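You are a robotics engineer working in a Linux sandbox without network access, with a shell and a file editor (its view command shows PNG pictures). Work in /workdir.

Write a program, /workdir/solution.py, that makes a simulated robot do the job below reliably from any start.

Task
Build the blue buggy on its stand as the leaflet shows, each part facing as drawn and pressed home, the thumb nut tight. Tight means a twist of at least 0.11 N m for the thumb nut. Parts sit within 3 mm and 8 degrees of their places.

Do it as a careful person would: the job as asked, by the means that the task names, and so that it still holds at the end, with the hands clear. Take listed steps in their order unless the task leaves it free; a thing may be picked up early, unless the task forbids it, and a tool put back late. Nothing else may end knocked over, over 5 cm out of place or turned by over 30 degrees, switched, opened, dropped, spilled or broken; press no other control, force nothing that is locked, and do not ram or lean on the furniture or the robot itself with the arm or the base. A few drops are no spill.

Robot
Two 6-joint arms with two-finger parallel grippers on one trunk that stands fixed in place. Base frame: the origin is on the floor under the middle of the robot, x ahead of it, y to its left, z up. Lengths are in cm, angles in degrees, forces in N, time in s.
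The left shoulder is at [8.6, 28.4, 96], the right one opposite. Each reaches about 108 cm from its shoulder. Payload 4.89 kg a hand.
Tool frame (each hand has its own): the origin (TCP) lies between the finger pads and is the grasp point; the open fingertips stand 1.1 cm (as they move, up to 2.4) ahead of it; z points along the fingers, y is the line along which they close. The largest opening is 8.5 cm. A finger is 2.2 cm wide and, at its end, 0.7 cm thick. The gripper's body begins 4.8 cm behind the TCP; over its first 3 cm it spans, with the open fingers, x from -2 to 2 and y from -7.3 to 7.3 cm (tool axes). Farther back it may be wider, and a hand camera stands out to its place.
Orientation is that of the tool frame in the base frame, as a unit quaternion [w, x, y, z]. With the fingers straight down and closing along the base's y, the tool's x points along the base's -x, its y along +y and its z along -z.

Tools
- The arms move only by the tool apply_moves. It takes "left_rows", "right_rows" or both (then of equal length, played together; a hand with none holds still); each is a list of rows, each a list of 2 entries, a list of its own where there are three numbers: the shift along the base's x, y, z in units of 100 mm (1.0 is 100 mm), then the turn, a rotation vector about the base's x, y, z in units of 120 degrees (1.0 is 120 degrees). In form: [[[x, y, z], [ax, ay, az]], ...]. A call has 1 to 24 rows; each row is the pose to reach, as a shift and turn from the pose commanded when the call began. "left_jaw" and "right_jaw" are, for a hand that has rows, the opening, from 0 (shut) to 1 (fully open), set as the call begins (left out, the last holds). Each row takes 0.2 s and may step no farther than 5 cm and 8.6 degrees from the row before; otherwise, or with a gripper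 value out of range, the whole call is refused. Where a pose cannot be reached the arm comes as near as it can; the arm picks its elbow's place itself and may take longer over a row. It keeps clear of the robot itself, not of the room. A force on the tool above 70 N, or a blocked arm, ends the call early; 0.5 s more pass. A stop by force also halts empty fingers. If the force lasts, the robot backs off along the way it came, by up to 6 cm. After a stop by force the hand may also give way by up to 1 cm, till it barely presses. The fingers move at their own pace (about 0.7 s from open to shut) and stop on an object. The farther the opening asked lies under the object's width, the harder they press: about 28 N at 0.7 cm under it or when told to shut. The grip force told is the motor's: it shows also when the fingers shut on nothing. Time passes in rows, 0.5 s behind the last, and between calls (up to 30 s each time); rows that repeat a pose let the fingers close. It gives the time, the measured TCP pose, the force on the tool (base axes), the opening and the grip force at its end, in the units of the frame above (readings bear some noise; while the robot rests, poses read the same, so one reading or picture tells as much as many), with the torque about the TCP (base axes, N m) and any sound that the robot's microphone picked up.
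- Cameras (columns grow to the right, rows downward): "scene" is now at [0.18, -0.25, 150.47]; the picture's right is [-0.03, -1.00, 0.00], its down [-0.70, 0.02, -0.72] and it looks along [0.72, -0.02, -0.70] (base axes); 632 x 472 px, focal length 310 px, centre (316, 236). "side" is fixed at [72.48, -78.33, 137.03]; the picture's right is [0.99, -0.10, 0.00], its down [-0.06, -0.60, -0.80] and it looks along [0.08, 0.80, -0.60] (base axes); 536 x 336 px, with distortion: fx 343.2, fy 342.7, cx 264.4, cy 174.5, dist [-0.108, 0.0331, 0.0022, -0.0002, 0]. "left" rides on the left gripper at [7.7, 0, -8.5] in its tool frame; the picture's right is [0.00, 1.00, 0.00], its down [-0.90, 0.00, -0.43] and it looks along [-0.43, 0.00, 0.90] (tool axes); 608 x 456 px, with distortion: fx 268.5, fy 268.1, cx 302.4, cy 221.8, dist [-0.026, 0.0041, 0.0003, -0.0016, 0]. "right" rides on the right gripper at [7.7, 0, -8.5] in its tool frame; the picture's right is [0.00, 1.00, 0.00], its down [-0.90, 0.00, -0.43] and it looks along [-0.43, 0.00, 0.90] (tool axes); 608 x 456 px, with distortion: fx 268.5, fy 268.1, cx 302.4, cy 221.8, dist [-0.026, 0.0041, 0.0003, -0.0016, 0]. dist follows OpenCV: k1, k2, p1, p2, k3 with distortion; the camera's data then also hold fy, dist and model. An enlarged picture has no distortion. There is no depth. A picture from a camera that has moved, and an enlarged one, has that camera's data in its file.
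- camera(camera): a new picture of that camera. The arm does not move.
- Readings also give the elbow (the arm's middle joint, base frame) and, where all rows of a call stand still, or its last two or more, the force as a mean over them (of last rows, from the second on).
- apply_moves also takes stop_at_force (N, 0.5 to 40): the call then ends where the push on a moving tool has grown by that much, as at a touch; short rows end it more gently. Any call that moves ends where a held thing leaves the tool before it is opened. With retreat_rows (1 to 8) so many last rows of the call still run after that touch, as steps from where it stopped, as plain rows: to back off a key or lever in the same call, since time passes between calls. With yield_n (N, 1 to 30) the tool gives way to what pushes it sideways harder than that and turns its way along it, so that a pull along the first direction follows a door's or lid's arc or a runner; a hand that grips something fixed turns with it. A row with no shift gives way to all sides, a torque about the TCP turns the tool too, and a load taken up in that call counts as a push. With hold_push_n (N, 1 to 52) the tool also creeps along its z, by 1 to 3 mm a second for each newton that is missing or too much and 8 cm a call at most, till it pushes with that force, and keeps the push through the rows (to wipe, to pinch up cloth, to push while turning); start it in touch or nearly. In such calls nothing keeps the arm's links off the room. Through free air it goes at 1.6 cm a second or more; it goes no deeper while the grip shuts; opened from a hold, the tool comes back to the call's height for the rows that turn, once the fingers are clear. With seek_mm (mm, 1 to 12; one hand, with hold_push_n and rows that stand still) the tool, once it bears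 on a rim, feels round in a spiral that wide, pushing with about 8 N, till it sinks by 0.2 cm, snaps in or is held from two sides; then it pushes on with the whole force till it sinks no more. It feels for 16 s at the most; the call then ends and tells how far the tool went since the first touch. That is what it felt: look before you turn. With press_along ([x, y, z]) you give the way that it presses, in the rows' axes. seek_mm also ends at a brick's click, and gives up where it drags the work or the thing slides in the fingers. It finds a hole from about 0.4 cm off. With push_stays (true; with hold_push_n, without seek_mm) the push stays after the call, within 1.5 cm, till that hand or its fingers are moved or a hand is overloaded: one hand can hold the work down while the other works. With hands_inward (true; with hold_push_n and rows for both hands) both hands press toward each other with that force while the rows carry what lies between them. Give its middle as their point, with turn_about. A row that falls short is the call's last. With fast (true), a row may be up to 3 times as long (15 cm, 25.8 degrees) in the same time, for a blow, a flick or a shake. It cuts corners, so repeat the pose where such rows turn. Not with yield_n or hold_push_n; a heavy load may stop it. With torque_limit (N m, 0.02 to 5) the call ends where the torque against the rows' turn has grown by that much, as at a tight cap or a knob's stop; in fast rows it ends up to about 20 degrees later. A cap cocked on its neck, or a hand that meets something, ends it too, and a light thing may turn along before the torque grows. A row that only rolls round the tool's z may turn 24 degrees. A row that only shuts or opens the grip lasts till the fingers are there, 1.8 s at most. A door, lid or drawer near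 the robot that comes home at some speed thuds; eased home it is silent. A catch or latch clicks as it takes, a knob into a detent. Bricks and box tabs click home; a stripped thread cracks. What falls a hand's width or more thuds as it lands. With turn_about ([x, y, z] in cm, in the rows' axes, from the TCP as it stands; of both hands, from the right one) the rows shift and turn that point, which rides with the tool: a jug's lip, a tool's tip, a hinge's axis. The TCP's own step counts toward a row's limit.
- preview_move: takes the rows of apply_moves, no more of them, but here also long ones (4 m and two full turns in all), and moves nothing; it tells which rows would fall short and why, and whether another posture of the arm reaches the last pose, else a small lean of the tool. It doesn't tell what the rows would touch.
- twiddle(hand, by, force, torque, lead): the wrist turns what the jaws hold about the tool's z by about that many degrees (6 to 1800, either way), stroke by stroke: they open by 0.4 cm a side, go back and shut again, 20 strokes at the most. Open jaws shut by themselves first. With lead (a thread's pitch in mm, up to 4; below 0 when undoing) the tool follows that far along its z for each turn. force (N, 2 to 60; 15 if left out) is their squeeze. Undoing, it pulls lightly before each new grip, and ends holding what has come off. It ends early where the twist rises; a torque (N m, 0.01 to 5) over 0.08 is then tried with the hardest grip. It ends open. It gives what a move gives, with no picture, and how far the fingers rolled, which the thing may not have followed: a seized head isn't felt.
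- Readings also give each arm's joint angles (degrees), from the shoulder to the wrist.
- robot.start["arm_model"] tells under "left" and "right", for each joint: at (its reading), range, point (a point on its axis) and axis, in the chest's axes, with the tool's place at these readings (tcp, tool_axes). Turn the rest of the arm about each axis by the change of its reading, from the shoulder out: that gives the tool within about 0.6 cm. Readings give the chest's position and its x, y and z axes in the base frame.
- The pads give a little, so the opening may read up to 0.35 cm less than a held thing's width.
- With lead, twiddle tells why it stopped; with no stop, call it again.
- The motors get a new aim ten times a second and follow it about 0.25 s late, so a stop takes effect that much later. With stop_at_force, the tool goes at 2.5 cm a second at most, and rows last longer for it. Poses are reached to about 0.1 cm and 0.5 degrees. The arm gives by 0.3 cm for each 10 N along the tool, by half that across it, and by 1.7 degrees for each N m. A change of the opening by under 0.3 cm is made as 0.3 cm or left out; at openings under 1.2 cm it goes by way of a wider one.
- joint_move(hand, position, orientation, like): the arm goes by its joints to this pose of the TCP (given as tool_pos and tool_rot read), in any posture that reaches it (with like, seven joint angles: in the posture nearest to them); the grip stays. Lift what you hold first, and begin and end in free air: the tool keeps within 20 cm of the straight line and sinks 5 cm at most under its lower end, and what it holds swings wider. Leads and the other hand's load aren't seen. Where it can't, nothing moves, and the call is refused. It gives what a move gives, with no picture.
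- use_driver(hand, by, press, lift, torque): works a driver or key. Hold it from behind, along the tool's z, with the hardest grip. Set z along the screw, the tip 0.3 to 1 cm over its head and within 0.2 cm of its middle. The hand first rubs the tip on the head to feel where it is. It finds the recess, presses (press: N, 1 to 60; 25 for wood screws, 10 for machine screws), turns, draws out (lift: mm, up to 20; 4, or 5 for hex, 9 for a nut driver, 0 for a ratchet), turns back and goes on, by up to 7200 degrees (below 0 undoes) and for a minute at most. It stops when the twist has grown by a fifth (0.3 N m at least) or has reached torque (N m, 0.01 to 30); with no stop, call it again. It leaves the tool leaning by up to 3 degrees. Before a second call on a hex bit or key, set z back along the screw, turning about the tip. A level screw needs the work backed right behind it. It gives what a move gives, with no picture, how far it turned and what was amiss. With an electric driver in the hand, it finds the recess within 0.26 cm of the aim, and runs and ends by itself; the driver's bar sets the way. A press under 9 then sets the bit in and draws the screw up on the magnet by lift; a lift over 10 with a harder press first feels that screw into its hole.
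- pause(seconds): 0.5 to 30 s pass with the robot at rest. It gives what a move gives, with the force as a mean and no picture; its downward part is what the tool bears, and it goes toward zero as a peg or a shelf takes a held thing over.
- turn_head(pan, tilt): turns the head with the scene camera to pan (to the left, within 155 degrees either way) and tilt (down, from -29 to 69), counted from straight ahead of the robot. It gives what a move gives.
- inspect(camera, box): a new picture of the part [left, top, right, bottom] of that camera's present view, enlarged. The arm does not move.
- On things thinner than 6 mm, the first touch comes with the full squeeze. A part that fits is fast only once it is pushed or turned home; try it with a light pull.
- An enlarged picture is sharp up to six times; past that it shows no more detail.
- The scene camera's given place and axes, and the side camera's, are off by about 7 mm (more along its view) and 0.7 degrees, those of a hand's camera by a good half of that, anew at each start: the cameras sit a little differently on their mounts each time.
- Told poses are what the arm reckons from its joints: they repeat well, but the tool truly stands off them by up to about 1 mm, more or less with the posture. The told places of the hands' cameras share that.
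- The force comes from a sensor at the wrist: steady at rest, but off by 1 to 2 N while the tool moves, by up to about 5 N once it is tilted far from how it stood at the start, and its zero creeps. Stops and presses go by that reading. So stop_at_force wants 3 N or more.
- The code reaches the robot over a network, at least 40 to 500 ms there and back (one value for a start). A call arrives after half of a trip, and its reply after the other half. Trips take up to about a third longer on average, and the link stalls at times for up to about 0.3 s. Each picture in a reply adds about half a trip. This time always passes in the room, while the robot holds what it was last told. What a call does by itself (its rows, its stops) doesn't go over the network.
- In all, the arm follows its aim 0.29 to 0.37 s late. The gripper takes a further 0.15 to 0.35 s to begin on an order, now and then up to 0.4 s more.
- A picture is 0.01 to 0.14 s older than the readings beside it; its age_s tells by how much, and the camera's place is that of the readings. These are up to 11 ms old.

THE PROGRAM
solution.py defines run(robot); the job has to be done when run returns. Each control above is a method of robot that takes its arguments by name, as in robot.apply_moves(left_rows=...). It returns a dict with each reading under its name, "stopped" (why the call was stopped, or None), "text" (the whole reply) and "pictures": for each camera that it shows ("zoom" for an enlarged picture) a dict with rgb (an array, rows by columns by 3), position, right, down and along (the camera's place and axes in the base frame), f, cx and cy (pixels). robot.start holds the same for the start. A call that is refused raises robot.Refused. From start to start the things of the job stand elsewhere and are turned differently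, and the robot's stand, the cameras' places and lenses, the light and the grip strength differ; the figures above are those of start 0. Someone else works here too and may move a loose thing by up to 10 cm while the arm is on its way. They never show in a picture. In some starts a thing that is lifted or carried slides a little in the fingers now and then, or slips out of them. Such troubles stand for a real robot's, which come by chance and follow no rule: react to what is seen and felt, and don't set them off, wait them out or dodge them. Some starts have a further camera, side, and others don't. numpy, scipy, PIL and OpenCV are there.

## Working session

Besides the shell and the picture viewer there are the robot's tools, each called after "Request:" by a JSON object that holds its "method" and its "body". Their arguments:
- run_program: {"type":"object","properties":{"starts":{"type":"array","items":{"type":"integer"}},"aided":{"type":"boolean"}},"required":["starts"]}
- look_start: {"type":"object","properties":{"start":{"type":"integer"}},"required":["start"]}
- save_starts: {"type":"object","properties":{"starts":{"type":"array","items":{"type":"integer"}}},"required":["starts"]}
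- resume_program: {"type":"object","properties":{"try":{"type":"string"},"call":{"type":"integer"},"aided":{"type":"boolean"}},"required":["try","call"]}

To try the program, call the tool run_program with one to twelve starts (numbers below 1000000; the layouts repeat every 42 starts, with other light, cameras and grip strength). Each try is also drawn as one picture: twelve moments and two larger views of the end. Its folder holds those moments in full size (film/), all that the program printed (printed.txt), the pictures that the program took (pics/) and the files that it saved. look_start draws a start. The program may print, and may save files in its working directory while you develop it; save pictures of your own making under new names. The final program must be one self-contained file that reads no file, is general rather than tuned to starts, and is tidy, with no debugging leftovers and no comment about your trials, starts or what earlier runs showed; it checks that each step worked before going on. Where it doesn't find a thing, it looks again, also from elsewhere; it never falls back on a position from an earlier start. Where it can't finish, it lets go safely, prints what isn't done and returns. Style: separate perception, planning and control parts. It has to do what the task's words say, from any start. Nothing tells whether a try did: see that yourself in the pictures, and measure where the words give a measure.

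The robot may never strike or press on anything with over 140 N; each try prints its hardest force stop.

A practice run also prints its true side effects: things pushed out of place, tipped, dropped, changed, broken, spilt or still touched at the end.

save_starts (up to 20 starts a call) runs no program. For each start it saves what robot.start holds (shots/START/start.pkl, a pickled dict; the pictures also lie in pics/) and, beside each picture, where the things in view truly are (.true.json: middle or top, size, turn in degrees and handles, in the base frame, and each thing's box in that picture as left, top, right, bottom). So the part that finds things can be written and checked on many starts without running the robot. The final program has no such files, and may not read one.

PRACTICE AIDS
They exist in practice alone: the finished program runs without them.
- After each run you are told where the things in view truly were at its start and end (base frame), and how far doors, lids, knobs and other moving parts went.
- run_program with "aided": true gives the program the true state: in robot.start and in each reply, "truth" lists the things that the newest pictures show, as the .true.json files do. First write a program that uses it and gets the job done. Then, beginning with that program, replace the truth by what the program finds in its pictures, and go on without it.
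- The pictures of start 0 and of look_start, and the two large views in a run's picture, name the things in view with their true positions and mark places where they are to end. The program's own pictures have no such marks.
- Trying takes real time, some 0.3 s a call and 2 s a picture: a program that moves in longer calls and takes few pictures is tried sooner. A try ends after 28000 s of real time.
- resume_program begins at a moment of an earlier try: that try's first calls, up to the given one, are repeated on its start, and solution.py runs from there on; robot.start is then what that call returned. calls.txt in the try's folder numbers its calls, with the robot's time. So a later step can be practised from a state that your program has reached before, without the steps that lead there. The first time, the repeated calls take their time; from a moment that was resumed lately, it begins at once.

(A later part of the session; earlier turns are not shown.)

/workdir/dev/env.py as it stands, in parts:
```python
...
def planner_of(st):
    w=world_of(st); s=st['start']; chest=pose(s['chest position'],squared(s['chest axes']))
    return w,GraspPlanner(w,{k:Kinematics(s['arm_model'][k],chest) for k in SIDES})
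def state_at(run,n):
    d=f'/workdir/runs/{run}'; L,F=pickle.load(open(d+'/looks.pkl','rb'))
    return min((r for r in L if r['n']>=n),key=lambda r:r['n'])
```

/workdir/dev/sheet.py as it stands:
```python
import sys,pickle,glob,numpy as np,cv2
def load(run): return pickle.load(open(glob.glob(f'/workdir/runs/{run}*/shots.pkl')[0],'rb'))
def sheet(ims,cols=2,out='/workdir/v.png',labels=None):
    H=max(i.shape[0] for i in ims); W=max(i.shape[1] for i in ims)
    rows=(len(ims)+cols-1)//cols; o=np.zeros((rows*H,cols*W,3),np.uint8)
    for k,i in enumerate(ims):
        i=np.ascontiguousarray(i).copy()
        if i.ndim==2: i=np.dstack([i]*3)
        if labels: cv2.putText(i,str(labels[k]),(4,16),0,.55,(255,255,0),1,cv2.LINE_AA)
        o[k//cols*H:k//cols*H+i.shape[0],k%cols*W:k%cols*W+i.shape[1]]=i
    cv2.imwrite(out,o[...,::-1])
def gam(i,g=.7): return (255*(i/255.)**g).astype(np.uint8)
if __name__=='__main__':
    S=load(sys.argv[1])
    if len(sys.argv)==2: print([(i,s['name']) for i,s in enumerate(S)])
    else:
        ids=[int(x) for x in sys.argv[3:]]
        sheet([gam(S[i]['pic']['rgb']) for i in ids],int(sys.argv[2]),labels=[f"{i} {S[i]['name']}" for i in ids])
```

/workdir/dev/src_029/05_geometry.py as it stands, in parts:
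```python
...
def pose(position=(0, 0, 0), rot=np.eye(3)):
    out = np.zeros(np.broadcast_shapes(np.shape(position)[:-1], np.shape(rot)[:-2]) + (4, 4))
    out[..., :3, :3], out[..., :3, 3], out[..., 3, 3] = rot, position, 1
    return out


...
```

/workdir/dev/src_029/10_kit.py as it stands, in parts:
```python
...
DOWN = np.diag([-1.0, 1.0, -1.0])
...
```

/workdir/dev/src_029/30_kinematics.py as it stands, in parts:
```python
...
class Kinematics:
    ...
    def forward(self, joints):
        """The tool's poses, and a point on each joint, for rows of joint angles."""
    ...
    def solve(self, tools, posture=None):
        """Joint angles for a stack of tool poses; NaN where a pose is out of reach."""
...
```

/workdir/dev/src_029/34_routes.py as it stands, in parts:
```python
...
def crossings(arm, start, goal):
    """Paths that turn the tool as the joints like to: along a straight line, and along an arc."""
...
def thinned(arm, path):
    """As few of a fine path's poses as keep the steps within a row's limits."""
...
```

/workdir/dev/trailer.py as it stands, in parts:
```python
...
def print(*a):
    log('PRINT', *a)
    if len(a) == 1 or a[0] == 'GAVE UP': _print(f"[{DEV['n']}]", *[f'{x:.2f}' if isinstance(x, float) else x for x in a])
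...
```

Request:
{"method": "run_program", "body": {"starts": [28,29,30,31,32,33,34,35,36,37,38,39]}}

```text
start 28: the program ran to its end; ended at 1561 s after 707 calls; force stops 0; side effects: none; picture: runs/029_start28/film.png
truly, at the start (base frame, cm): gear motor middle [90.9, 20.9, 75.7], turned 175.0 degrees; gear motor middle [90.9, -30.9, 75.7], turned 5.0 degrees; motor clamp middle [75.8, 18.5, 75.8], turned -90.0 degrees; buggy wheel middle [91.0, 10.5, 77.4], turned 5.0 degrees; head lamp middle [76.0, 3.8, 74.9], turned -50.0 degrees; buggy wheel middle [91.0, -20.5, 77.4], turned 5.0 degrees; head lamp middle [87.6, -25.3, 75.3], turned 154.0 degrees; thumb nut middle [76.5, -22.0, 75.3], turned -53.0 degrees; orange battery pack middle [96.8, -13.7, 74.9], turned 174.0 degrees; kit controller middle [83.2, 20.1, 76.2], turned -90.0 degrees; driver shield middle [74.2, -37.1, 75.1], turned -93.0 degrees; distance sensor middle [91.3, 4.7, 75.3], turned 176.0 degrees; plug-in receiver middle [91.2, -36.2, 75.0], turned -102.0 degrees
truly, at the end (base frame, cm): gear motor middle [86.3, -0.6, 79.8], turned -92.0 degrees; gear motor middle [86.3, -9.3, 79.8], turned 81.0 degrees; motor clamp middle [87.2, -5.0, 81.3], turned -90.0 degrees; buggy wheel middle [88.4, 1.3, 79.8], turned -180.0 degrees; head lamp middle [74.8, -1.2, 80.3], turned -90.0 degrees; buggy wheel middle [88.4, -11.2, 79.8], turned 0.0 degrees; head lamp middle [74.8, -8.8, 80.3], turned -90.0 degrees; thumb nut middle [87.3, -5.0, 82.4], turned 81.0 degrees; orange battery pack middle [91.7, -5.0, 80.1], turned -90.0 degrees; kit controller middle [79.7, -4.9, 80.0], turned -90.0 degrees; driver shield middle [79.7, -4.9, 81.0], turned -90.0 degrees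; distance sensor middle [74.4, -5.0, 80.4], turned -90.0 degrees; plug-in receiver middle [83.9, -5.0, 80.4], turned -89.0 degrees
thumb nut: it doesn't show where it was
The buggy is built.

start 29: the program ran to its end; ended at 1286 s after 610 calls; force stops 0; side effects: none; picture: runs/029_start29/film.png
truly, at the start (base frame, cm): gear motor middle [85.5, 31.1, 75.7], turned 174.0 degrees; gear motor middle [85.9, -20.9, 75.7], turned 2.0 degrees; motor clamp middle [70.4, 28.8, 75.8], turned -90.0 degrees; buggy wheel middle [85.5, 20.7, 77.4], turned 4.0 degrees; head lamp middle [63.8, 18.0, 74.7], turned 157.0 degrees; buggy wheel middle [86.0, -10.5, 77.4], turned 4.0 degrees; head lamp middle [91.8, -7.3, 74.8], turned 44.0 degrees; thumb nut middle [68.8, -5.2, 75.3], turned 162.0 degrees; orange battery pack middle [74.8, -8.0, 75.5], turned -50.0 degrees; kit controller middle [77.8, 30.3, 76.2], turned -90.0 degrees; driver shield middle [71.9, -30.1, 75.1], turned 139.0 degrees; distance sensor middle [85.1, 13.4, 74.7], turned 175.0 degrees; plug-in receiver middle [74.6, -23.7, 75.3], turned 79.0 degrees; power parts card middle [79.0, -15.0, 74.8], turned -90.0 degrees; chassis parts card middle [78.6, 25.2, 75.1], turned -90.0 degrees; buggy chassis middle [78.3, 5.0, 79.8], turned -90.0 degrees
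truly, at the end (base frame, cm): gear motor middle [81.3, 9.4, 79.8], turned 100.0 degrees; gear motor middle [81.3, 0.6, 79.8], turned 79.0 degrees; motor clamp middle [82.3, 5.0, 81.3], turned -90.0 degrees; buggy wheel middle [83.4, 11.2, 79.8], turned 179.0 degrees; head lamp middle [69.8, 8.8, 80.3], turned -90.0 degrees; buggy wheel middle [83.4, -1.2, 79.8], turned -1.0 degrees; head lamp middle [69.8, 1.2, 80.3], turned -90.0 degrees; thumb nut middle [82.3, 5.0, 82.5], turned 83.0 degrees; orange battery pack middle [86.7, 5.0, 80.1], turned -90.0 degrees; kit controller middle [74.7, 5.1, 80.0], turned -90.0 degrees; driver shield middle [74.7, 5.0, 81.0], turned -90.0 degrees; distance sensor middle [69.4, 5.1, 80.4], turned -90.0 degrees; plug-in receiver middle [78.9, 5.0, 80.4], turned -90.0 degrees
The buggy is built.

start 30: the program ran to its end; ended at 8 s after 3 calls; force stops 0; side effects: none; picture: runs/029_start30/film.png
truly, at the start (base frame, cm): gear motor middle [85.7, 16.5, 75.7], turned 177.0 degrees; gear motor middle [85.9, -35.9, 75.7], turned 5.0 degrees; motor clamp middle [70.7, 13.5, 75.8], turned -88.0 degrees; buggy wheel middle [86.3, 6.1, 77.4], turned 7.0 degrees; head lamp middle [71.5, -2.0, 74.7], turned -140.0 degrees; buggy wheel middle [86.0, -25.5, 77.4], turned 5.0 degrees; head lamp middle [89.7, -19.1, 74.8], turned 53.0 degrees; thumb nut middle [87.9, -30.3, 75.3], turned -102.0 degrees; orange battery pack middle [73.8, -31.5, 75.5], turned 82.0 degrees; kit controller middle [78.1, 15.4, 76.2], turned -88.0 degrees; driver shield middle [76.4, -45.0, 75.1], turned 169.0 degrees; distance sensor middle [80.1, 4.4, 75.5], turned -132.0 degrees; plug-in receiver middle [85.1, -45.1,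 74.7], turned -71.0 degrees; power parts card middle [79.0, -30.0, 74.8], turned -90.0 degrees; chassis parts card middle [79.1, 10.3, 75.1], turned -88.0 degrees; buggy chassis middle [78.3, -10.0, 79.8], turned -90.0 degrees
truly, at the end (base frame, cm): gear motor middle [85.7, 16.5, 75.7], turned 177.0 degrees; gear motor middle [85.9, -35.9, 75.7], turned 5.0 degrees; motor clamp middle [70.7, 13.5, 75.8], turned -88.0 degrees; buggy wheel middle [86.3, 6.1, 77.4], turned 7.0 degrees; head lamp middle [71.5, -2.0, 74.7], turned -140.0 degrees; buggy wheel middle [86.0, -25.5, 77.4], turned 5.0 degrees; head lamp middle [89.7, -19.1, 74.8], turned 53.0 degrees; thumb nut middle [87.9, -30.3, 75.3], turned -102.0 degrees; orange battery pack middle [73.8, -31.5, 75.5], turned 82.0 degrees; kit controller middle [78.1, 15.4, 76.2], turned -88.0 degrees; driver shield middle [76.4, -45.0, 75.1], turned 169.0 degrees; distance sensor middle [80.1, 4.4, 75.5], turned -132.0 degrees; plug-in receiver middle [85.1, -45.1, 74.7], turned -71.0 degrees; power parts card middle [79.0, -30.0, 74.8], turned -90.0 degrees
Stopped: the left arm fell short (stopped in row 7 (left hand): the arm was blocked (forearm on something outside); the commanded pose is now the measured one).
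Stopped: the left arm fell short (stopped in row 1 (left hand): the arm was blocked (forearm on something outside); the commanded pose is now the measured one).
Not done: right motor, left motor, motor clamp, thumb nut, right wheel, left wheel, controller, driver shield, battery pack, receiver, distance sensor, right lamp, left lamp.

start 31: the program ran to its end; ended at 1370 s after 627 calls; force stops 0; side effects: none; picture: runs/029_start31/film.png
truly, at the start (base frame, cm): gear motor middle [84.0, 20.6, 75.7], turned -180.0 degrees; gear motor middle [83.6, -31.4, 75.7], turned 5.0 degrees; motor clamp middle [69.2, 16.8, 75.8], turned -85.0 degrees; buggy wheel middle [85.1, 10.3, 77.4], turned 10.0 degrees; head lamp middle [82.3, 25.6, 74.8], turned 82.0 degrees; buggy wheel middle [83.0, -21.0, 77.4], turned 8.0 degrees; head lamp middle [78.1, -26.0, 75.3], turned 123.0 degrees; thumb nut middle [69.2, -24.1, 75.3], turned -136.0 degrees; orange battery pack middle [72.8, -17.1, 75.5], turned 169.0 degrees; kit controller middle [76.4, 19.1, 76.2], turned -85.0 degrees; driver shield middle [94.5, -26.6, 75.1], turned -104.0 degrees; distance sensor middle [82.7, 5.3, 75.3], turned 83.0 degrees; plug-in receiver middle [79.5, -40.2, 74.7], turned -84.0 degrees; power parts card middle [76.3, -26.0, 74.8], turned -86.0 degrees; chassis parts card middle [77.7, 14.1, 75.1], turned -85.0 degrees; buggy chassis middle [78.3, -5.0, 79.8], turned -90.0 degrees
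truly, at the end (base frame, cm): gear motor middle [81.3, -0.7, 79.8], turned 101.0 degrees; gear motor middle [81.3, -9.4, 79.8], turned 80.0 degrees; motor clamp middle [82.2, -5.0, 81.3], turned -90.0 degrees; buggy wheel middle [83.4, 1.1, 79.8], turned -180.0 degrees; head lamp middle [69.8, -1.3, 80.3], turned -90.0 degrees; buggy wheel middle [83.4, -11.3, 79.8], turned 0.0 degrees; head lamp middle [69.8, -8.9, 80.3], turned -90.0 degrees; thumb nut middle [82.2, -5.1, 82.5], turned -12.0 degrees; orange battery pack middle [86.6, -5.1, 80.1], turned -90.0 degrees; kit controller middle [74.6, -5.0, 80.0], turned -90.0 degrees; driver shield middle [74.6, -5.1, 81.0], turned -89.0 degrees; distance sensor middle [69.4, -5.0, 80.4], turned -89.0 degrees; plug-in receiver middle [78.8, -5.0, 80.4], turned -90.0 degrees; power parts card middle [76.3, -26.0, 74.8], turned -86.0 degrees
The buggy is built.

start 32: the program ran to its end; ended at 1512 s after 637 calls; force stops 0; side effects: none; picture: runs/029_start32/film.png
truly, at the start (base frame, cm): gear motor middle [87.6, 26.1, 75.7], turned 170.0 degrees; gear motor middle [85.9, -25.9, 75.7], turned 2.0 degrees; motor clamp middle [72.3, 25.1, 75.8], turned -95.0 degrees; buggy wheel middle [86.8, 15.8, 77.4], turned 0.0 degrees; head lamp middle [93.0, 12.8, 74.7], turned -13.0 degrees; buggy wheel middle [86.0, -15.5, 77.4], turned 4.0 degrees; head lamp middle [68.6, -19.1, 75.3], turned -81.0 degrees; thumb nut middle [83.8, -11.0, 75.3], turned -102.0 degrees; orange battery pack middle [76.4, -9.0, 75.3], turned 175.0 degrees; kit controller middle [79.8, 26.0, 76.2], turned -95.0 degrees; driver shield middle [78.4, -34.9, 75.1], turned -113.0 degrees; distance sensor middle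 [78.7, 13.6, 75.4], turned -154.0 degrees; plug-in receiver middle [67.5, -25.4, 75.3], turned 22.0 degrees; chassis parts card middle [80.2, 20.9, 75.1], turned -95.0 degrees
truly, at the end (base frame, cm): gear motor middle [81.3, 4.4, 79.8], turned -93.0 degrees; gear motor middle [81.3, -4.4, 79.8], turned 82.0 degrees; motor clamp middle [82.3, -0.1, 81.3], turned -90.0 degrees; buggy wheel middle [83.4, 6.2, 79.8], turned 180.0 degrees; head lamp middle [69.8, 3.8, 80.3], turned -90.0 degrees; buggy wheel middle [83.4, -6.2, 79.8], turned 0.0 degrees; head lamp middle [69.8, -3.8, 80.3], turned -90.0 degrees; thumb nut middle [82.3, 0.0, 82.4], turned -19.0 degrees; orange battery pack middle [86.7, -0.1, 80.1], turned -91.0 degrees; kit controller middle [74.7, 0.1, 80.0], turned -90.0 degrees; driver shield middle [74.7, 0.0, 81.0], turned -91.0 degrees; distance sensor middle [69.4, 0.0, 80.4], turned -90.0 degrees; plug-in receiver middle [78.9, 0.0, 80.4], turned -91.0 degrees
left motor: it has slipped out of the fingers
The buggy is built.

start 33: the program ran to its end; ended at 1630 s after 630 calls; force stops 0; side effects: none; picture: runs/029_start33/film.png
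truly, at the start (base frame, cm): gear motor middle [85.9, 25.9, 75.7], turned 174.0 degrees; gear motor middle [88.9, -26.6, 75.7], turned 2.0 degrees; motor clamp middle [70.8, 23.5, 75.8], turned -90.0 degrees; buggy wheel middle [86.0, 15.5, 77.4], turned 5.0 degrees; head lamp middle [86.5, 30.4, 75.1], turned 63.0 degrees; buggy wheel middle [89.2, -16.2, 77.4], turned 3.0 degrees; head lamp middle [70.2, -9.8, 74.7], turned -136.0 degrees; thumb nut middle [77.5, -15.1, 75.3], turned -163.0 degrees; orange battery pack middle [83.5, -14.7, 75.5], turned -77.0 degrees; kit controller middle [78.2, 25.1, 76.2], turned -90.0 degrees; driver shield middle [87.7, -32.7, 75.3], turned -166.0 degrees; distance sensor middle [75.2, 8.0, 75.4], turned -6.0 degrees; plug-in receiver middle [81.2, -29.9, 75.3], turned 128.0 degrees; power parts card middle [82.1, -20.6, 74.8], turned -91.0 degrees; buggy chassis middle [78.3, 0.0, 79.8], turned -90.0 degrees
truly, at the end (base frame, cm): gear motor middle [81.2, 4.3, 79.8], turned 100.0 degrees; gear motor middle [81.3, -4.5, 79.8], turned 80.0 degrees; motor clamp middle [82.3, -0.1, 81.3], turned -90.0 degrees; buggy wheel middle [83.3, 6.1, 79.8], turned -180.0 degrees; head lamp middle [69.8, 3.7, 80.3], turned -90.0 degrees; buggy wheel middle [83.4, -6.3, 79.8], turned 6.0 degrees; head lamp middle [69.8, -3.9, 80.3], turned -87.0 degrees; thumb nut middle [82.3, -0.1, 82.5], turned 161.0 degrees; orange battery pack middle [86.7, -0.1, 80.1], turned -90.0 degrees; kit controller middle [74.7, 0.0, 80.0], turned -90.0 degrees; driver shield middle [74.7, -0.1, 81.0], turned -91.0 degrees; distance sensor middle [69.4, -0.1, 80.4], turned -89.0 degrees; plug-in receiver middle [78.9, -0.1, 80.4], turned -90.0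 degrees
battery pack: it doesn't show where it was
The buggy is built.

start 34: the program ran to its end; ended at 1544 s after 651 calls; force stops 0; side effects: none; picture: runs/029_start34/film.png
truly, at the start (base frame, cm): gear motor middle [84.5, 34.8, 75.7], turned 169.0 degrees; gear motor middle [85.9, -15.9, 75.7], turned 1.0 degrees; motor clamp middle [69.3, 33.8, 75.8], turned -95.0 degrees; buggy wheel middle [83.6, 24.4, 77.4], turned -1.0 degrees; head lamp middle [68.6, 42.0, 74.7], turned 70.0 degrees; buggy wheel middle [86.0, -5.5, 77.4], turned 4.0 degrees; head lamp middle [76.8, -2.0, 75.3], turned 165.0 degrees; thumb nut middle [66.0, -8.1, 75.2], turned 90.0 degrees; orange battery pack middle [88.8, 0.3, 75.5], turned 161.0 degrees; kit controller middle [76.8, 34.7, 76.2], turned -95.0 degrees; driver shield middle [72.4, -24.1, 75.1], turned -83.0 degrees; distance sensor middle [76.7, 26.6, 75.5], turned 95.0 degrees; plug-in receiver middle [88.0, -24.0, 74.7], turned 139.0 degrees; power parts card middle [79.0, -10.0, 74.8], turned -90.0 degrees; buggy chassis middle [78.3, 10.0, 79.8], turned -90.0 degrees; chassis parts card middle [77.1, 29.5, 75.1], turned -95.0 degrees
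truly, at the end (base frame, cm): gear motor middle [81.2, 14.4, 79.8], turned 100.0 degrees; gear motor middle [81.1, 5.6, 79.8], turned 79.0 degrees; motor clamp middle [82.2, 10.0, 81.3], turned -90.0 degrees; buggy wheel middle [83.3, 16.2, 79.8], turned 180.0 degrees; head lamp middle [69.8, 13.9, 80.3], turned -90.0 degrees; buggy wheel middle [83.2, 3.7, 79.8], turned 0.0 degrees; head lamp middle [69.7, 6.3, 80.3], turned -90.0 degrees; thumb nut middle [82.2, 10.0, 82.5], turned -5.0 degrees; orange battery pack middle [86.6, 9.9, 80.1], turned -91.0 degrees; kit controller middle [74.6, 10.1, 80.0], turned -90.0 degrees; driver shield middle [74.6, 10.0, 81.0], turned -91.0 degrees; distance sensor middle [69.3, 10.0, 80.4], turned -90.0 degrees; plug-in receiver middle [78.8, 10.0, 80.4], turned -90.0 degrees; chassis parts card middle [77.1, 29.5, 75.1], turned -95.0 degrees
The buggy is built.

start 35: the program ran to its end; ended at 1418 s after 644 calls; force stops 0; side effects: none; picture: runs/029_start35/film.png
truly, at the start (base frame, cm): gear motor middle [86.8, 20.8, 75.7], turned 168.0 degrees; gear motor middle [85.9, -30.9, 75.7], turned 1.0 degrees; motor clamp middle [71.6, 20.2, 75.8], turned -97.0 degrees; buggy wheel middle [85.7, 10.5, 77.4], turned -2.0 degrees; head lamp middle [88.8, 25.6, 74.8], turned 103.0 degrees; buggy wheel middle [86.0, -20.5, 77.4], turned 4.0 degrees; head lamp middle [81.5, -16.0, 75.3], turned -115.0 degrees; thumb nut middle [72.7, -19.3, 75.3], turned -100.0 degrees; orange battery pack middle [78.0, -15.8, 75.5], turned -98.0 degrees; kit controller middle [79.1, 20.9, 76.2], turned -97.0 degrees; driver shield middle [68.4, -39.7, 75.1], turned 78.0 degrees; distance sensor middle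 [75.6, 13.9, 75.4], turned 82.0 degrees; plug-in receiver middle [74.3, -30.2, 75.3], turned -146.0 degrees; power parts card middle [79.0, -25.0, 74.8], turned -90.0 degrees; buggy chassis middle [78.3, -5.0, 79.8], turned -90.0 degrees; build stand middle [79.0, -5.0, 76.5], turned -90.0 degrees
truly, at the end (base frame, cm): gear motor middle [81.3, -0.6, 79.8], turned 100.0 degrees; gear motor middle [81.3, -9.4, 79.8], turned 79.0 degrees; motor clamp middle [82.3, -5.0, 81.3], turned -90.0 degrees; buggy wheel middle [83.4, 1.2, 79.8], turned 179.0 degrees; head lamp middle [69.8, -1.1, 80.3], turned -90.0 degrees; buggy wheel middle [83.3, -11.2, 79.8], turned 0.0 degrees; head lamp middle [69.8, -8.7, 80.3], turned -90.0 degrees; thumb nut middle [82.2, -5.0, 82.5], turned 25.0 degrees; orange battery pack middle [86.6, -5.1, 80.1], turned -91.0 degrees; kit controller middle [74.6, -4.9, 80.0], turned -90.0 degrees; driver shield middle [74.6, -5.0, 81.0], turned -91.0 degrees; distance sensor middle [69.4, -4.9, 80.4], turned -90.0 degrees; plug-in receiver middle [78.8, -5.0, 80.4], turned -90.0 degrees
The buggy is built.

start 36: the program ran to its end; ended at 1507 s after 674 calls; force stops 0; side effects: none; picture: runs/029_start36/film.png
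truly, at the start (base frame, cm): gear motor middle [89.8, 35.9, 75.7], turned 170.0 degrees; gear motor middle [90.9, -15.9, 75.7], turned 1.0 degrees; motor clamp middle [74.6, 34.8, 75.8], turned -95.0 degrees; buggy wheel middle [89.1, 25.5, 77.4], turned 0.0 degrees; head lamp middle [88.1, 42.0, 74.7], turned 111.0 degrees; buggy wheel middle [91.0, -5.5, 77.4], turned 4.0 degrees; head lamp middle [78.0, -6.6, 75.3], turned -127.0 degrees; thumb nut middle [93.1, -0.7, 75.3], turned -124.0 degrees; orange battery pack middle [73.0, -3.4, 75.5], turned -77.0 degrees; kit controller middle [82.1, 35.7, 76.2], turned -95.0 degrees; driver shield middle [83.4, -22.9, 75.1], turned -29.0 degrees; distance sensor middle [82.2, 21.1, 75.3], turned 110.0 degrees; plug-in receiver middle [76.6, -22.1, 74.7], turned 72.0 degrees; power parts card middle [84.0, -10.0, 74.8], turned -90.0 degrees; chassis parts card middle [82.5, 30.6, 75.1], turned -95.0 degrees; buggy chassis middle [83.3, 10.0, 79.8], turned -90.0 degrees
truly, at the end (base frame, cm): gear motor middle [86.3, 14.3, 79.8], turned 100.0 degrees; gear motor middle [86.3, 5.6, 79.8], turned 80.0 degrees; motor clamp middle [87.3, 9.9, 81.3], turned -90.0 degrees; buggy wheel middle [88.4, 16.2, 79.8], turned 180.0 degrees; head lamp middle [74.8, 13.8, 80.3], turned -90.0 degrees; buggy wheel middle [88.4, 3.7, 79.8], turned 0.0 degrees; head lamp middle [74.8, 6.2, 80.3], turned -90.0 degrees; thumb nut middle [87.3, 10.0, 82.5], turned -130.0 degrees; orange battery pack middle [91.7, 10.0, 80.1], turned -90.0 degrees; kit controller middle [79.7, 10.1, 80.0], turned -90.0 degrees; driver shield middle [79.7, 10.0, 81.0], turned -89.0 degrees; distance sensor middle [74.5, 10.0, 80.4], turned -90.0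 degrees; plug-in receiver middle [83.9, 10.0, 80.4], turned -90.0 degrees
left motor: it has slipped out of the fingers
The buggy is built.

start 37: the program ran to its end; ended at 1446 s after 625 calls; force stops 0; side effects: none; picture: runs/029_start37/film.png
truly, at the start (base frame, cm): gear motor middle [85.1, 26.4, 75.7], turned 176.0 degrees; gear motor middle [85.9, -25.9, 75.7], turned 3.0 degrees; motor clamp middle [70.1, 23.5, 75.8], turned -88.0 degrees; buggy wheel middle [85.5, 16.0, 77.4], turned 6.0 degrees; head lamp middle [72.9, 16.9, 75.3], turned 90.0 degrees; buggy wheel middle [86.0, -15.5, 77.4], turned 4.0 degrees; head lamp middle [71.0, -19.8, 75.3], turned 39.0 degrees; thumb nut middle [88.6, -20.5, 75.3], turned 23.0 degrees; orange battery pack middle [66.8, -14.2, 75.4], turned 125.0 degrees; kit controller middle [77.4, 25.4, 76.2], turned -88.0 degrees; driver shield middle [72.4, -35.7, 75.1], turned -150.0 degrees; distance sensor middle [76.1, 8.8, 75.4], turned 6.0 degrees; plug-in receiver middle [83.3, -31.7, 74.7], turned 45.0 degrees; buggy chassis middle [78.3, 0.0, 79.8], turned -90.0 degrees; chassis parts card middle [78.4, 20.3, 75.1], turned -88.0 degrees; power parts card middle [79.0, -20.0, 74.8], turned -90.0 degrees
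truly, at the end (base frame, cm): gear motor middle [81.3, 4.3, 79.8], turned 100.0 degrees; gear motor middle [81.3, -4.4, 79.8], turned 80.0 degrees; motor clamp middle [82.3, -0.1, 81.3], turned -90.0 degrees; buggy wheel middle [83.4, 6.1, 79.8], turned 180.0 degrees; head lamp middle [69.8, 3.7, 80.3], turned -90.0 degrees; buggy wheel middle [83.4, -6.3, 79.8], turned 0.0 degrees; head lamp middle [69.8, -3.9, 80.3], turned -90.0 degrees; thumb nut middle [82.3, -0.1, 82.5], turned 20.0 degrees; orange battery pack middle [86.7, -0.1, 80.1], turned -90.0 degrees; kit controller middle [74.7, 0.0, 80.0], turned -90.0 degrees; driver shield middle [74.7, -0.1, 81.0], turned -89.0 degrees; distance sensor middle [69.4, -0.1, 80.4], turned -90.0 degrees; plug-in receiver middle [78.9, 0.0, 80.4], turned -90.0 degrees
distance sensor: it sits badly in the fingers
The buggy is built.

start 38: the program ran to its end; ended at 1506 s after 633 calls; force stops 0; side effects: none; picture: runs/029_start38/film.png
truly, at the start (base frame, cm): gear motor middle [86.1, 22.0, 75.7], turned 172.0 degrees; gear motor middle [85.7, -31.4, 75.7], turned 1.0 degrees; motor clamp middle [70.9, 20.1, 75.8], turned -92.0 degrees; buggy wheel middle [85.8, 11.6, 77.4], turned 3.0 degrees; head lamp middle [65.7, 28.3, 74.7], turned 120.0 degrees; buggy wheel middle [85.7, -21.0, 77.4], turned 4.0 degrees; head lamp middle [75.0, -25.4, 75.3], turned 15.0 degrees; thumb nut middle [69.3, -22.8, 75.3], turned 25.0 degrees; orange battery pack middle [85.4, -16.0, 75.5], turned -166.0 degrees; kit controller middle [78.4, 21.4, 76.2], turned -92.0 degrees; driver shield middle [74.0, -40.4, 75.1], turned 121.0 degrees; distance sensor middle [84.8, 17.6, 75.3], turned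 3.0 degrees; plug-in receiver middle [71.6, -29.0, 75.3], turned -38.0 degrees; chassis parts card middle [79.0, 16.3, 75.1], turned -92.0 degrees; power parts card middle [78.8, -25.5, 74.8], turned -90.0 degrees; buggy chassis middle [78.3, -5.0, 79.8], turned -90.0 degrees
truly, at the end (base frame, cm): gear motor middle [81.3, -0.7, 79.8], turned 100.0 degrees; gear motor middle [81.4, -9.5, 79.8], turned 80.0 degrees; motor clamp middle [82.3, -5.1, 81.3], turned -90.0 degrees; buggy wheel middle [83.4, 1.1, 79.8], turned -180.0 degrees; head lamp middle [69.9, -1.3, 80.3], turned -90.0 degrees; buggy wheel middle [83.5, -11.3, 79.8], turned 0.0 degrees; head lamp middle [69.9, -8.9, 80.3], turned -90.0 degrees; thumb nut middle [82.3, -5.1, 82.5], turned -96.0 degrees; orange battery pack middle [86.7, -5.1, 80.1], turned -90.0 degrees; kit controller middle [74.7, -5.0, 80.0], turned -90.0 degrees; driver shield middle [74.7, -5.1, 81.0], turned -90.0 degrees; distance sensor middle [69.5, -5.1, 80.4], turned -90.0 degrees; plug-in receiver middle [78.9, -5.1, 80.4], turned -91.0 degrees
left lamp: it has shifted in the fingers
The buggy is built.

start 39: the program ran to its end; ended at 1459 s after 634 calls; force stops 0; side effects: none; picture: runs/029_start39/film.png
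truly, at the start (base frame, cm): gear motor middle [92.5, 34.5, 75.7], turned 172.0 degrees; gear motor middle [90.9, -15.9, 75.7], turned 2.0 degrees; motor clamp middle [77.3, 32.9, 75.8], turned -93.0 degrees; buggy wheel middle [92.0, 24.1, 77.4], turned 1.0 degrees; head lamp middle [72.9, 32.6, 74.8], turned 135.0 degrees; buggy wheel middle [91.0, -5.5, 77.4], turned 4.0 degrees; head lamp middle [71.3, -1.6, 74.8], turned -170.0 degrees; thumb nut middle [91.2, -10.0, 75.3], turned 158.0 degrees; orange battery pack middle [81.7, -2.1, 75.5], turned -81.0 degrees; kit controller middle [84.7, 34.1, 76.2], turned -93.0 degrees; driver shield middle [87.5, -24.5, 75.1], turned -35.0 degrees; distance sensor middle [85.8, 21.3, 75.3], turned -153.0 degrees; plug-in receiver middle [97.6, -21.3, 74.7], turned -13.0 degrees; power parts card middle [84.0, -10.0, 74.8], turned -90.0 degrees; chassis parts card middle [85.3, 28.9, 75.1], turned -93.0 degrees; buggy chassis middle [83.3, 10.0, 79.8], turned -90.0 degrees
truly, at the end (base frame, cm): gear motor middle [86.3, 14.4, 79.8], turned 100.0 degrees; gear motor middle [86.3, 5.6, 79.8], turned 79.0 degrees; motor clamp middle [87.3, 10.0, 81.3], turned -90.0 degrees; buggy wheel middle [88.4, 16.2, 79.8], turned 180.0 degrees; head lamp middle [74.9, 13.8, 80.3], turned -90.0 degrees; buggy wheel middle [88.4, 3.8, 79.8], turned 0.0 degrees; head lamp middle [74.8, 6.2, 80.3], turned -88.0 degrees; thumb nut middle [87.3, 10.0, 82.5], turned 20.0 degrees; orange battery pack middle [91.7, 9.9, 80.1], turned -90.0 degrees; kit controller middle [79.7, 10.1, 80.0], turned -90.0 degrees; driver shield middle [79.7, 10.0, 81.0], turned -90.0 degrees; distance sensor middle [74.4, 10.0, 80.4], turned -90.0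 degrees; plug-in receiver middle [83.9, 10.0, 80.4], turned -92.0 degrees
receiver: it doesn't show in the fingers
The buggy is built.
```

```bash
cd /workdir; cat runs/029_start30/calls.txt | cut -c1-400; ls runs/029_start30 runs/029_start30/film runs/029_start30/pics; sed -n 1,75p src/30_kinematics.py
```

```text
1 1.9 s apply_moves
2 5.3 s apply_moves
3 7.5 s apply_moves
runs/029_start30:
calls.txt
film
film.png
pics
printed.txt
solution.py

runs/029_start30/film:
00_0s.png
01_0s.png
02_0s.png
03_5s.png
04_5s.png
05_5s.png
06_5s.png
07_5s.png
08_5s.png
09_8s.png
10_8s.png
11_8s.png

runs/029_start30/pics:
000_left.json
000_left.png
000_right.json
000_right.png
000_scene.json
000_scene.png
000_side.json
000_side.png


# ======================================================================================
# Planning
# ======================================================================================

def cone(axis, a, b, value, sign):
    """The angle about the axis that brings the dot product of a and b to the value."""
    fixed = (a @ axis) * (b @ axis)
    along, across = dot(a, b) - fixed, dot(np.cross(axis, a), b)
    ratio = (value - fixed) / np.hypot(along, across)
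    opening = np.arccos(np.where(abs(ratio) <= 1, ratio, np.nan))
    return np.degrees(np.arctan2(across, along) + sign * opening)


class Kinematics:
    """One six-joint arm with three parallel axes, kept in the posture that it starts in."""

    def __init__(self, model, chest):
        joints = np.flatnonzero(norm(np.array(model['axis'])) > 0.5)
        self.start, self.limits = (np.array(model[k])[joints] for k in ('at', 'range'))
        self.points = apply(chest, np.array(model['point'])[joints])
        self.axes = unit(np.array(model['axis'])[joints]) @ chest[:3, :3].T
        self.tool = chest @ pose(model['tcp'], squared(model['tool_axes']))
        to_wrist = (self.points[4] - self.points[5]) @ self.axes[5]
        self.wrist = self.points[5] + self.axes[5] * to_wrist
        self.posture = min(itertools.product(BOTH, repeat=3), key=lambda signs: np.nan_to_num(
            norm(self.solve(self.tool[None], signs)[0] - self.start), nan=np.inf))

    def forward(self, joints):
        """The tool's poses, and a point on each joint, for rows of joint angles."""
        chain, points = np.eye(4)[None].repeat(len(joints), 0), []
        for point, axis, change in zip(self.points, self.axes, (joints - self.start).T):
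            points.append(apply(chain, point[None])[:, 0])
            rot = turn(axis, change)
            chain = chain @ pose(point - rot @ point, rot)
        return chain @ self.tool, np.stack(points, 1)

    def solve(self, tools, posture=None):
        """Joint angles for a stack of tool poses; NaN where a pose is out of reach."""
        shoulder, flip, elbow = posture or self.posture
        points, axes, hinge = self.points, self.axes, self.axes[1]
        change = tools @ inverse(self.tool)
        wrist = apply(change, self.wrist[None])[:, 0] - points[0]
        pan = cone(axes[0], hinge, wrist, hinge @ (self.wrist - points[0]), shoulder)
        back = turn(axes[0], -pan)
        rest = back @ change[:, :3, :3]
        bend = cone(axes[4], axes[5], hinge, rest @ axes[5] @ hinge, flip)
        roll = swing(axes[5], hinge @ rest, hinge @ turn(axes[4], bend))
        pitch = rest @ turn(axes[5], -roll) @ turn(axes[4], -bend)
        flat = np.eye(3) - np.outer(hinge, hinge)
        forearm_end = rotate(back, wrist) + points[0] - pitch @ (self.wrist - points[3])
        span = (forearm_end - points[1]) @ flat
        upper, fore = (points[2] - points[1]) @ flat, (points[3] - points[2]) @ flat
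        stretch = (dot(span, span) - upper @ upper - fore @ fore) / 2
        fold = cone(axes[2], fore, upper, stretch, elbow)
        lift = swing(hinge, upper + turn(axes[2], fold) @ fore, span)
        nod = (swing(hinge, axes[4], pitch @ axes[4]) - lift - fold * (axes[2] @ hinge)) \
            * (axes[3] @ hinge)
        middle = self.limits.mean(1)
        joints = (self.start + np.c_[pan, lift, fold, nod, bend, roll] - middle + 180) % 360
        joints += middle - 180
        joints[~np.all((joints >= self.limits[:, 0]) & (joints <= self.limits[:, 1]), 1)] = np.nan
        return joints

    def strain(self, joints):
        """A cost that grows toward the arm's limits, singular postures and folds onto itself."""
        spare = np.minimum(joints - self.limits[:, 0], self.limits[:, 1] - joints).min(1)
        fold, bend, roll = joints[:, [2, 4, 5]].T
        camera_to_forearm = 149 + (roll + 100) ** 2 / 80 - bend
        spare = np.min([spare - 4, fold - 12, 72 - abs(abs(bend) - 90), camera_to_forearm], axis=0)
        ease = np.exp(-np.fmax(spare, 0) / 8)
        return np.where(spare > 0, 2 * ease + 8 * ease ** 4, np.inf)
```

View /workdir/runs/029_start30/film.png

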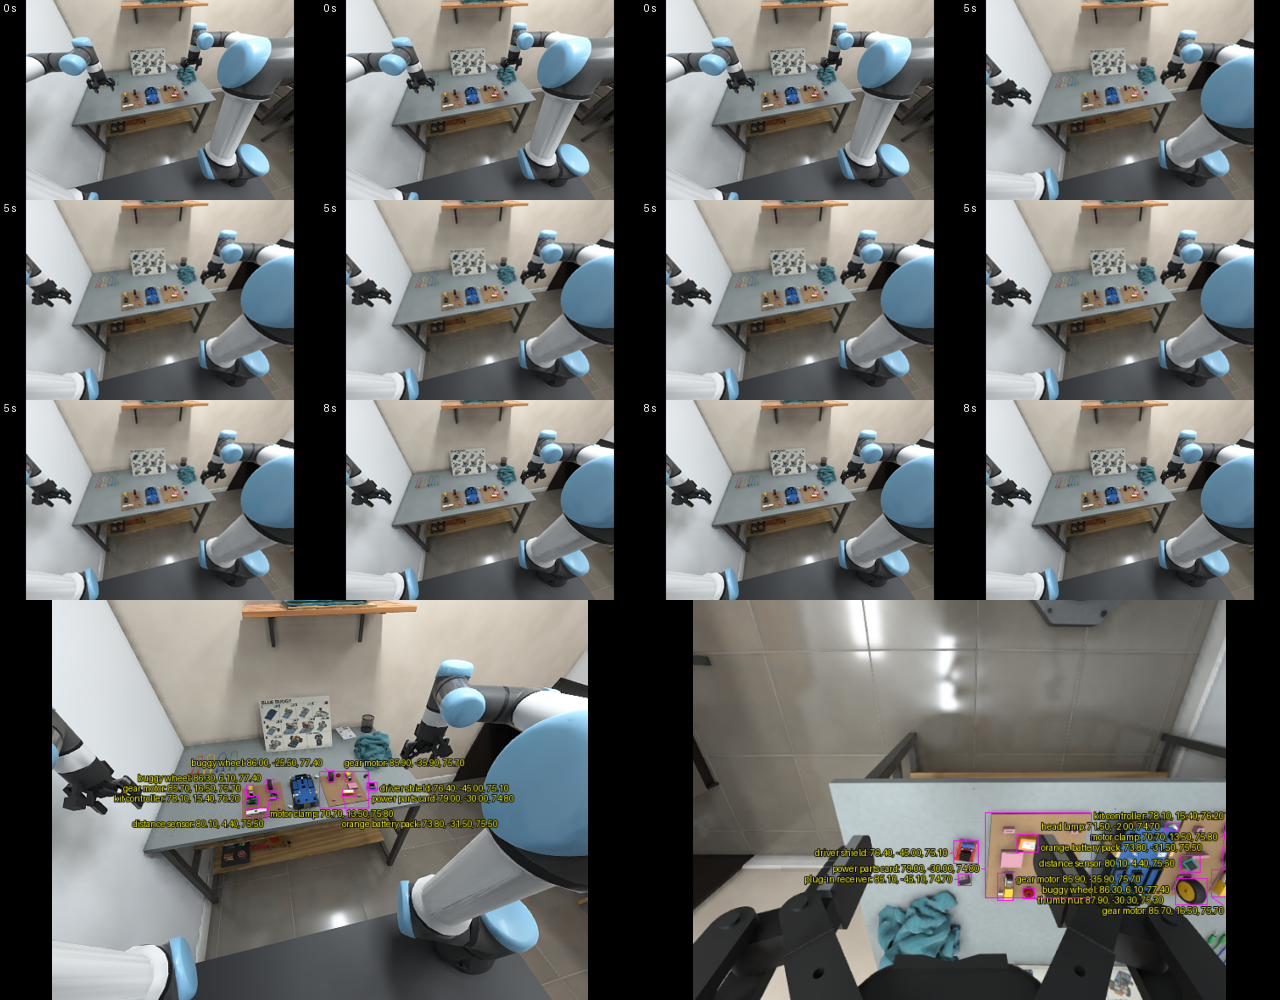

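Request:
{"method": "look_start", "body": {"start": 30}}

```text
clock: 0.0
left_tool_pos: [59.06, 21.55, 105.48]
left_tool_rot: [0.0, 0.0, 1.0, 0.0]
left_ft_force: [0.0, 0.0, 0.0]
left_moment: [0.0, 0.0, 0.0]
left_finger_gap: 8.51
left_grasp_force: 0.0
left_joint angles: [7.4, 9.4, 0.0, 92.8, 102.2, 90.0, 7.4]
left_elbow: [12.81, 40.41, 137.9]
right_tool_pos: [68.3, -40.19, 106.56]
right_tool_rot: [0.0, 0.0, 1.0, -0.001]
right_ft_force: [0.0, 0.0, 0.0]
right_moment: [0.0, 0.0, 0.0]
right_finger_gap: 8.51
right_grasp_force: 0.0
right_joint angles: [-10.7, 16.6, 0.0, 82.1, 98.7, 90.1, -10.7]
right_elbow: [18.09, -43.61, 136.71]
chest position: [0.01, 0.01, 96.02]
chest axes: [[1.0, -0.0004, 0.0], [0.0004, 1.0, 0.0], [0.0, 0.0, 1.0]]
head pan, tilt: [-12.4, 45.1]
pictures: runs/030_start30/pics/000_scene.png, runs/030_start30/pics/000_right.png, runs/030_start30/pics/000_left.png, runs/030_start30/pics/000_side.png
```

```bash
cd /workdir/dev; cat > r42.py <<'E'
from env import *
st=state_at('028_start252',100)['state']; w,pl=planner_of(st); arm=pl.arms['left']
s=pose((59.06,21.55,105.48),DOWN); 
path=thinned(arm,next(crossings(arm,s,pose((52,47,106),DOWN))))
for p in path: print(p[:3,3], arm.forward(arm.solve(p[None]))[1][0][:,1])
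for y in (33,36,38,43): print(y, arm.forward(arm.solve(pose((52,y,106),DOWN)[None]))[1][0][:,1])
# wall from the scene picture of start 30: floor/wall line
E
python3 r42.py; grep -n "parking\|ROOM_TO_WALL\|\.wall" ../src/*.py *.py | grep -v "^r[0-9]" | cut -c1-170; cat trailer.py | head -60
```

```text
[ 58.05  25.19 105.55] [42.01 28.24 41.   38.5  25.83 25.18]
[ 57.04  28.82 105.63] [42.01 28.21 41.32 41.47 28.78 28.82]
[ 56.03  32.46 105.7 ] [42.01 28.25 41.38 44.34 31.68 32.45]
[ 55.03  36.09 105.78] [42.01 28.37 41.2  47.09 34.55 36.09]
[ 54.02  39.73 105.85] [42.01 28.59 40.83 49.74 37.39 39.73]
[ 53.01  43.36 105.93] [42.01 28.9  40.32 52.29 40.23 43.36]
[ 52.  47. 106.] [42.01 29.31 39.76 54.77 43.08 47.  ]
33 [42.01 28.27 40.98 44.67 32.03 33.  ]
36 [42.01 28.39 40.67 46.9  34.37 36.  ]
38 [42.01 28.5  40.46 48.36 35.93 38.  ]
43 [42.01 28.9  39.98 51.94 39.88 43.  ]
../src/10_kit.py:28:ROOM_TO_WALL = 72
../src/30_kinematics.py:83:        self.wall = world.stand.pose[1, 3] + ROOM_TO_WALL
../src/30_kinematics.py:133:        return np.all(points[..., 1] < self.wall - ARM_RADIUS, axis=1) & \
../src/40_control.py:76:        self.parking = pose((52, 47 * SIDES[side], 106), DOWN)
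../src/40_control.py:192:        if apart(hand.pose, hand.parking)[0] < 1:
../src/40_control.py:195:            hand.follow(thinned(hand.arm, next(crossings(hand.arm, hand.aim, hand.parking))))
../src/40_control.py:197:            self.join(hand, hand.parking, None if hand.load else FULL_OPENING)
../src/50_scout.py:92:                   24 * (apart(hand.pose, hand.parking)[0] > 1))
f1.py:17:("CARD_THICKNESS = 0.6\n","CARD_THICKNESS = 0.6\nROOM_TO_WALL = 72\n"),
f1.py:56:        self.wall = world.stand.pose[1, 3] + ROOM_TO_WALL
f1.py:64:        return np.all(points[..., 1] < self.wall - ARM_RADIUS, axis=1) & \\
f3.py:55:("""        return np.all(points[..., 1] < self.wall - ARM_RADIUS, axis=1) & \\
f3.py:57:""","""        return np.all(points[..., 1] < self.wall - ARM_RADIUS, axis=1) & \\
x_tip.py:14:        h.follow(straight_path(h.pose, h.parking))


# ---------------- development trailer ----------------
import pickle, time, traceback, base64, zlib, sys
np.set_printoptions(precision=2, suppress=True, linewidth=200)
DEV = dict(n=FIRST_CALL, looks=[], builder=None, log=open('log.txt', 'w'), t0=time.time(), truth=None)
def log(*a):
    DEV['log'].write(' '.join(f'{x:.2f}' if isinstance(x, float) else str(x) for x in a) + '\n'); DEV['log'].flush()
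_print = print
def print(*a):
    log('PRINT', *a)
    if len(a) == 1 or a[0] == 'GAVE UP': _print(f"[{DEV['n']}]", *[f'{x:.2f}' if isinstance(x, float) else x for x in a])
_call = Link.call
def call(self, control, **k):
    DEV['n'] += 1
    r = _call(self, control, **k)
    if r.get('truth'): DEV['truth'] = r['truth']
    sides = [k['hand']] if 'hand' in k else [x for x in SIDES if x + '_rows' in k]
    opts = {a: (len(b) if a.endswith('rows') else np.round(b, 2).tolist() if not isinstance(b, str) else b) for a, b in k.items()}
    s = f"#{DEV['n']} {r.get('clock')} {control} {opts}"
    for side in sides: s += f" -> {r[side + '_tool_pos']} F{r[side + '_ft_force']} gap {r[side + '_finger_gap']}"
    known = ('clock', 'left_', 'right_', 'chest', 'head pan', 'truth', 'stopped', 'right joints', 'left joints')
    extra = [l for l in r['text'].split('\n') if l.strip() and not l.startswith(known)]
    log(s, 'STOPPED ' + str(r['stopped']) if r['stopped'] else '', ' | '.join(extra)[:600] if control not in ('inspect', 'camera') else '')
    return r
Link.call = call
def snapshot():
    b = DEV['builder']; w = b.world
    return dict(chassis=w.chassis.pose, stand=w.stand.pose, cards={s: c.pose for s, c in w.cards.items()}, level=w.level, edge=w.edge, bare=w.bare_places,
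                parts=[(p.pose, p.fitted, p.doubtful) for p in w.parts], head=(b.scout.head.told, b.scout.head.camera.error, b.scout.head.camera.white),
                hands={s: (h.camera.error, h.camera.white, h.mount) for s, h in b.arms.hands.items()}, start=DEV['start'])
def wrap_look(cls):
    f = cls.look
    def look(self, point, half):
        v = f(self, point, half); v.n = DEV['n']
        DEV['looks'].append(dict(n=v.n, side=getattr(self, 'side', 'scene'), told=v.told, focal=v.focal, centre=v.centre, gap=getattr(self, 'gap', None), tool=getattr(self, 'pose', None),
                                 grip=getattr(self, 'grip', None), load=self.load.slot.name if getattr(self, 'load', None) else None, state=snapshot(), truth=DEV['truth']))
        return v
    cls.look = look
wrap_look(Hand); wrap_look(Head)
FITS = []
_judge = judge
def shape_name(shape):
    return next((s.name.split()[-1] for s in SLOTS if s.kind.shape is shape), 'chassis' if shape is CHASSIS else 'card')
def note(label, views, shape, fit, before=None):
    FITS.append(([v.n for v in views if hasattr(v, 'n')], shape_name(shape), label, fit.pose))
    d = '' if before is None else twist_between(before, fit.pose) * [1, 1, 1, 57.3, 57.3, 57.3]
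    log('   FIT', label, shape_name(shape), FITS[-1][0], f'e{fit.edges:.2f} p{fit.paint:.2f} n{fit.seen}', apply(fit.pose, shape.middle), 'up', fit.pose[2, :3], d)
def judge(views, shape, where, *a, **k):
    fit = _judge(views, shape, where, *a, **k)
    caller = sys._getframe(1)
    if caller.f_code.co_name == '<genexpr>' and 'part' in caller.f_locals: note('_check', views, shape, fit, where)
    if 'self' in caller.f_locals and isinstance(caller.f_locals['self'], (Carrier, Fitter, Scout)): note(caller.f_code.co_name, views, shape, fit, where)
    return fit
def wrap_fit(name, get):
    f = globals()[name]
    def g(*a):
        views, shape, before = get(*a); fit = f(*a); note(name, views, shape, fit, before); return fit
    globals()[name] = g
wrap_fit('find_near', lambda v, p, w: (v, p.shape, p.pose))
```

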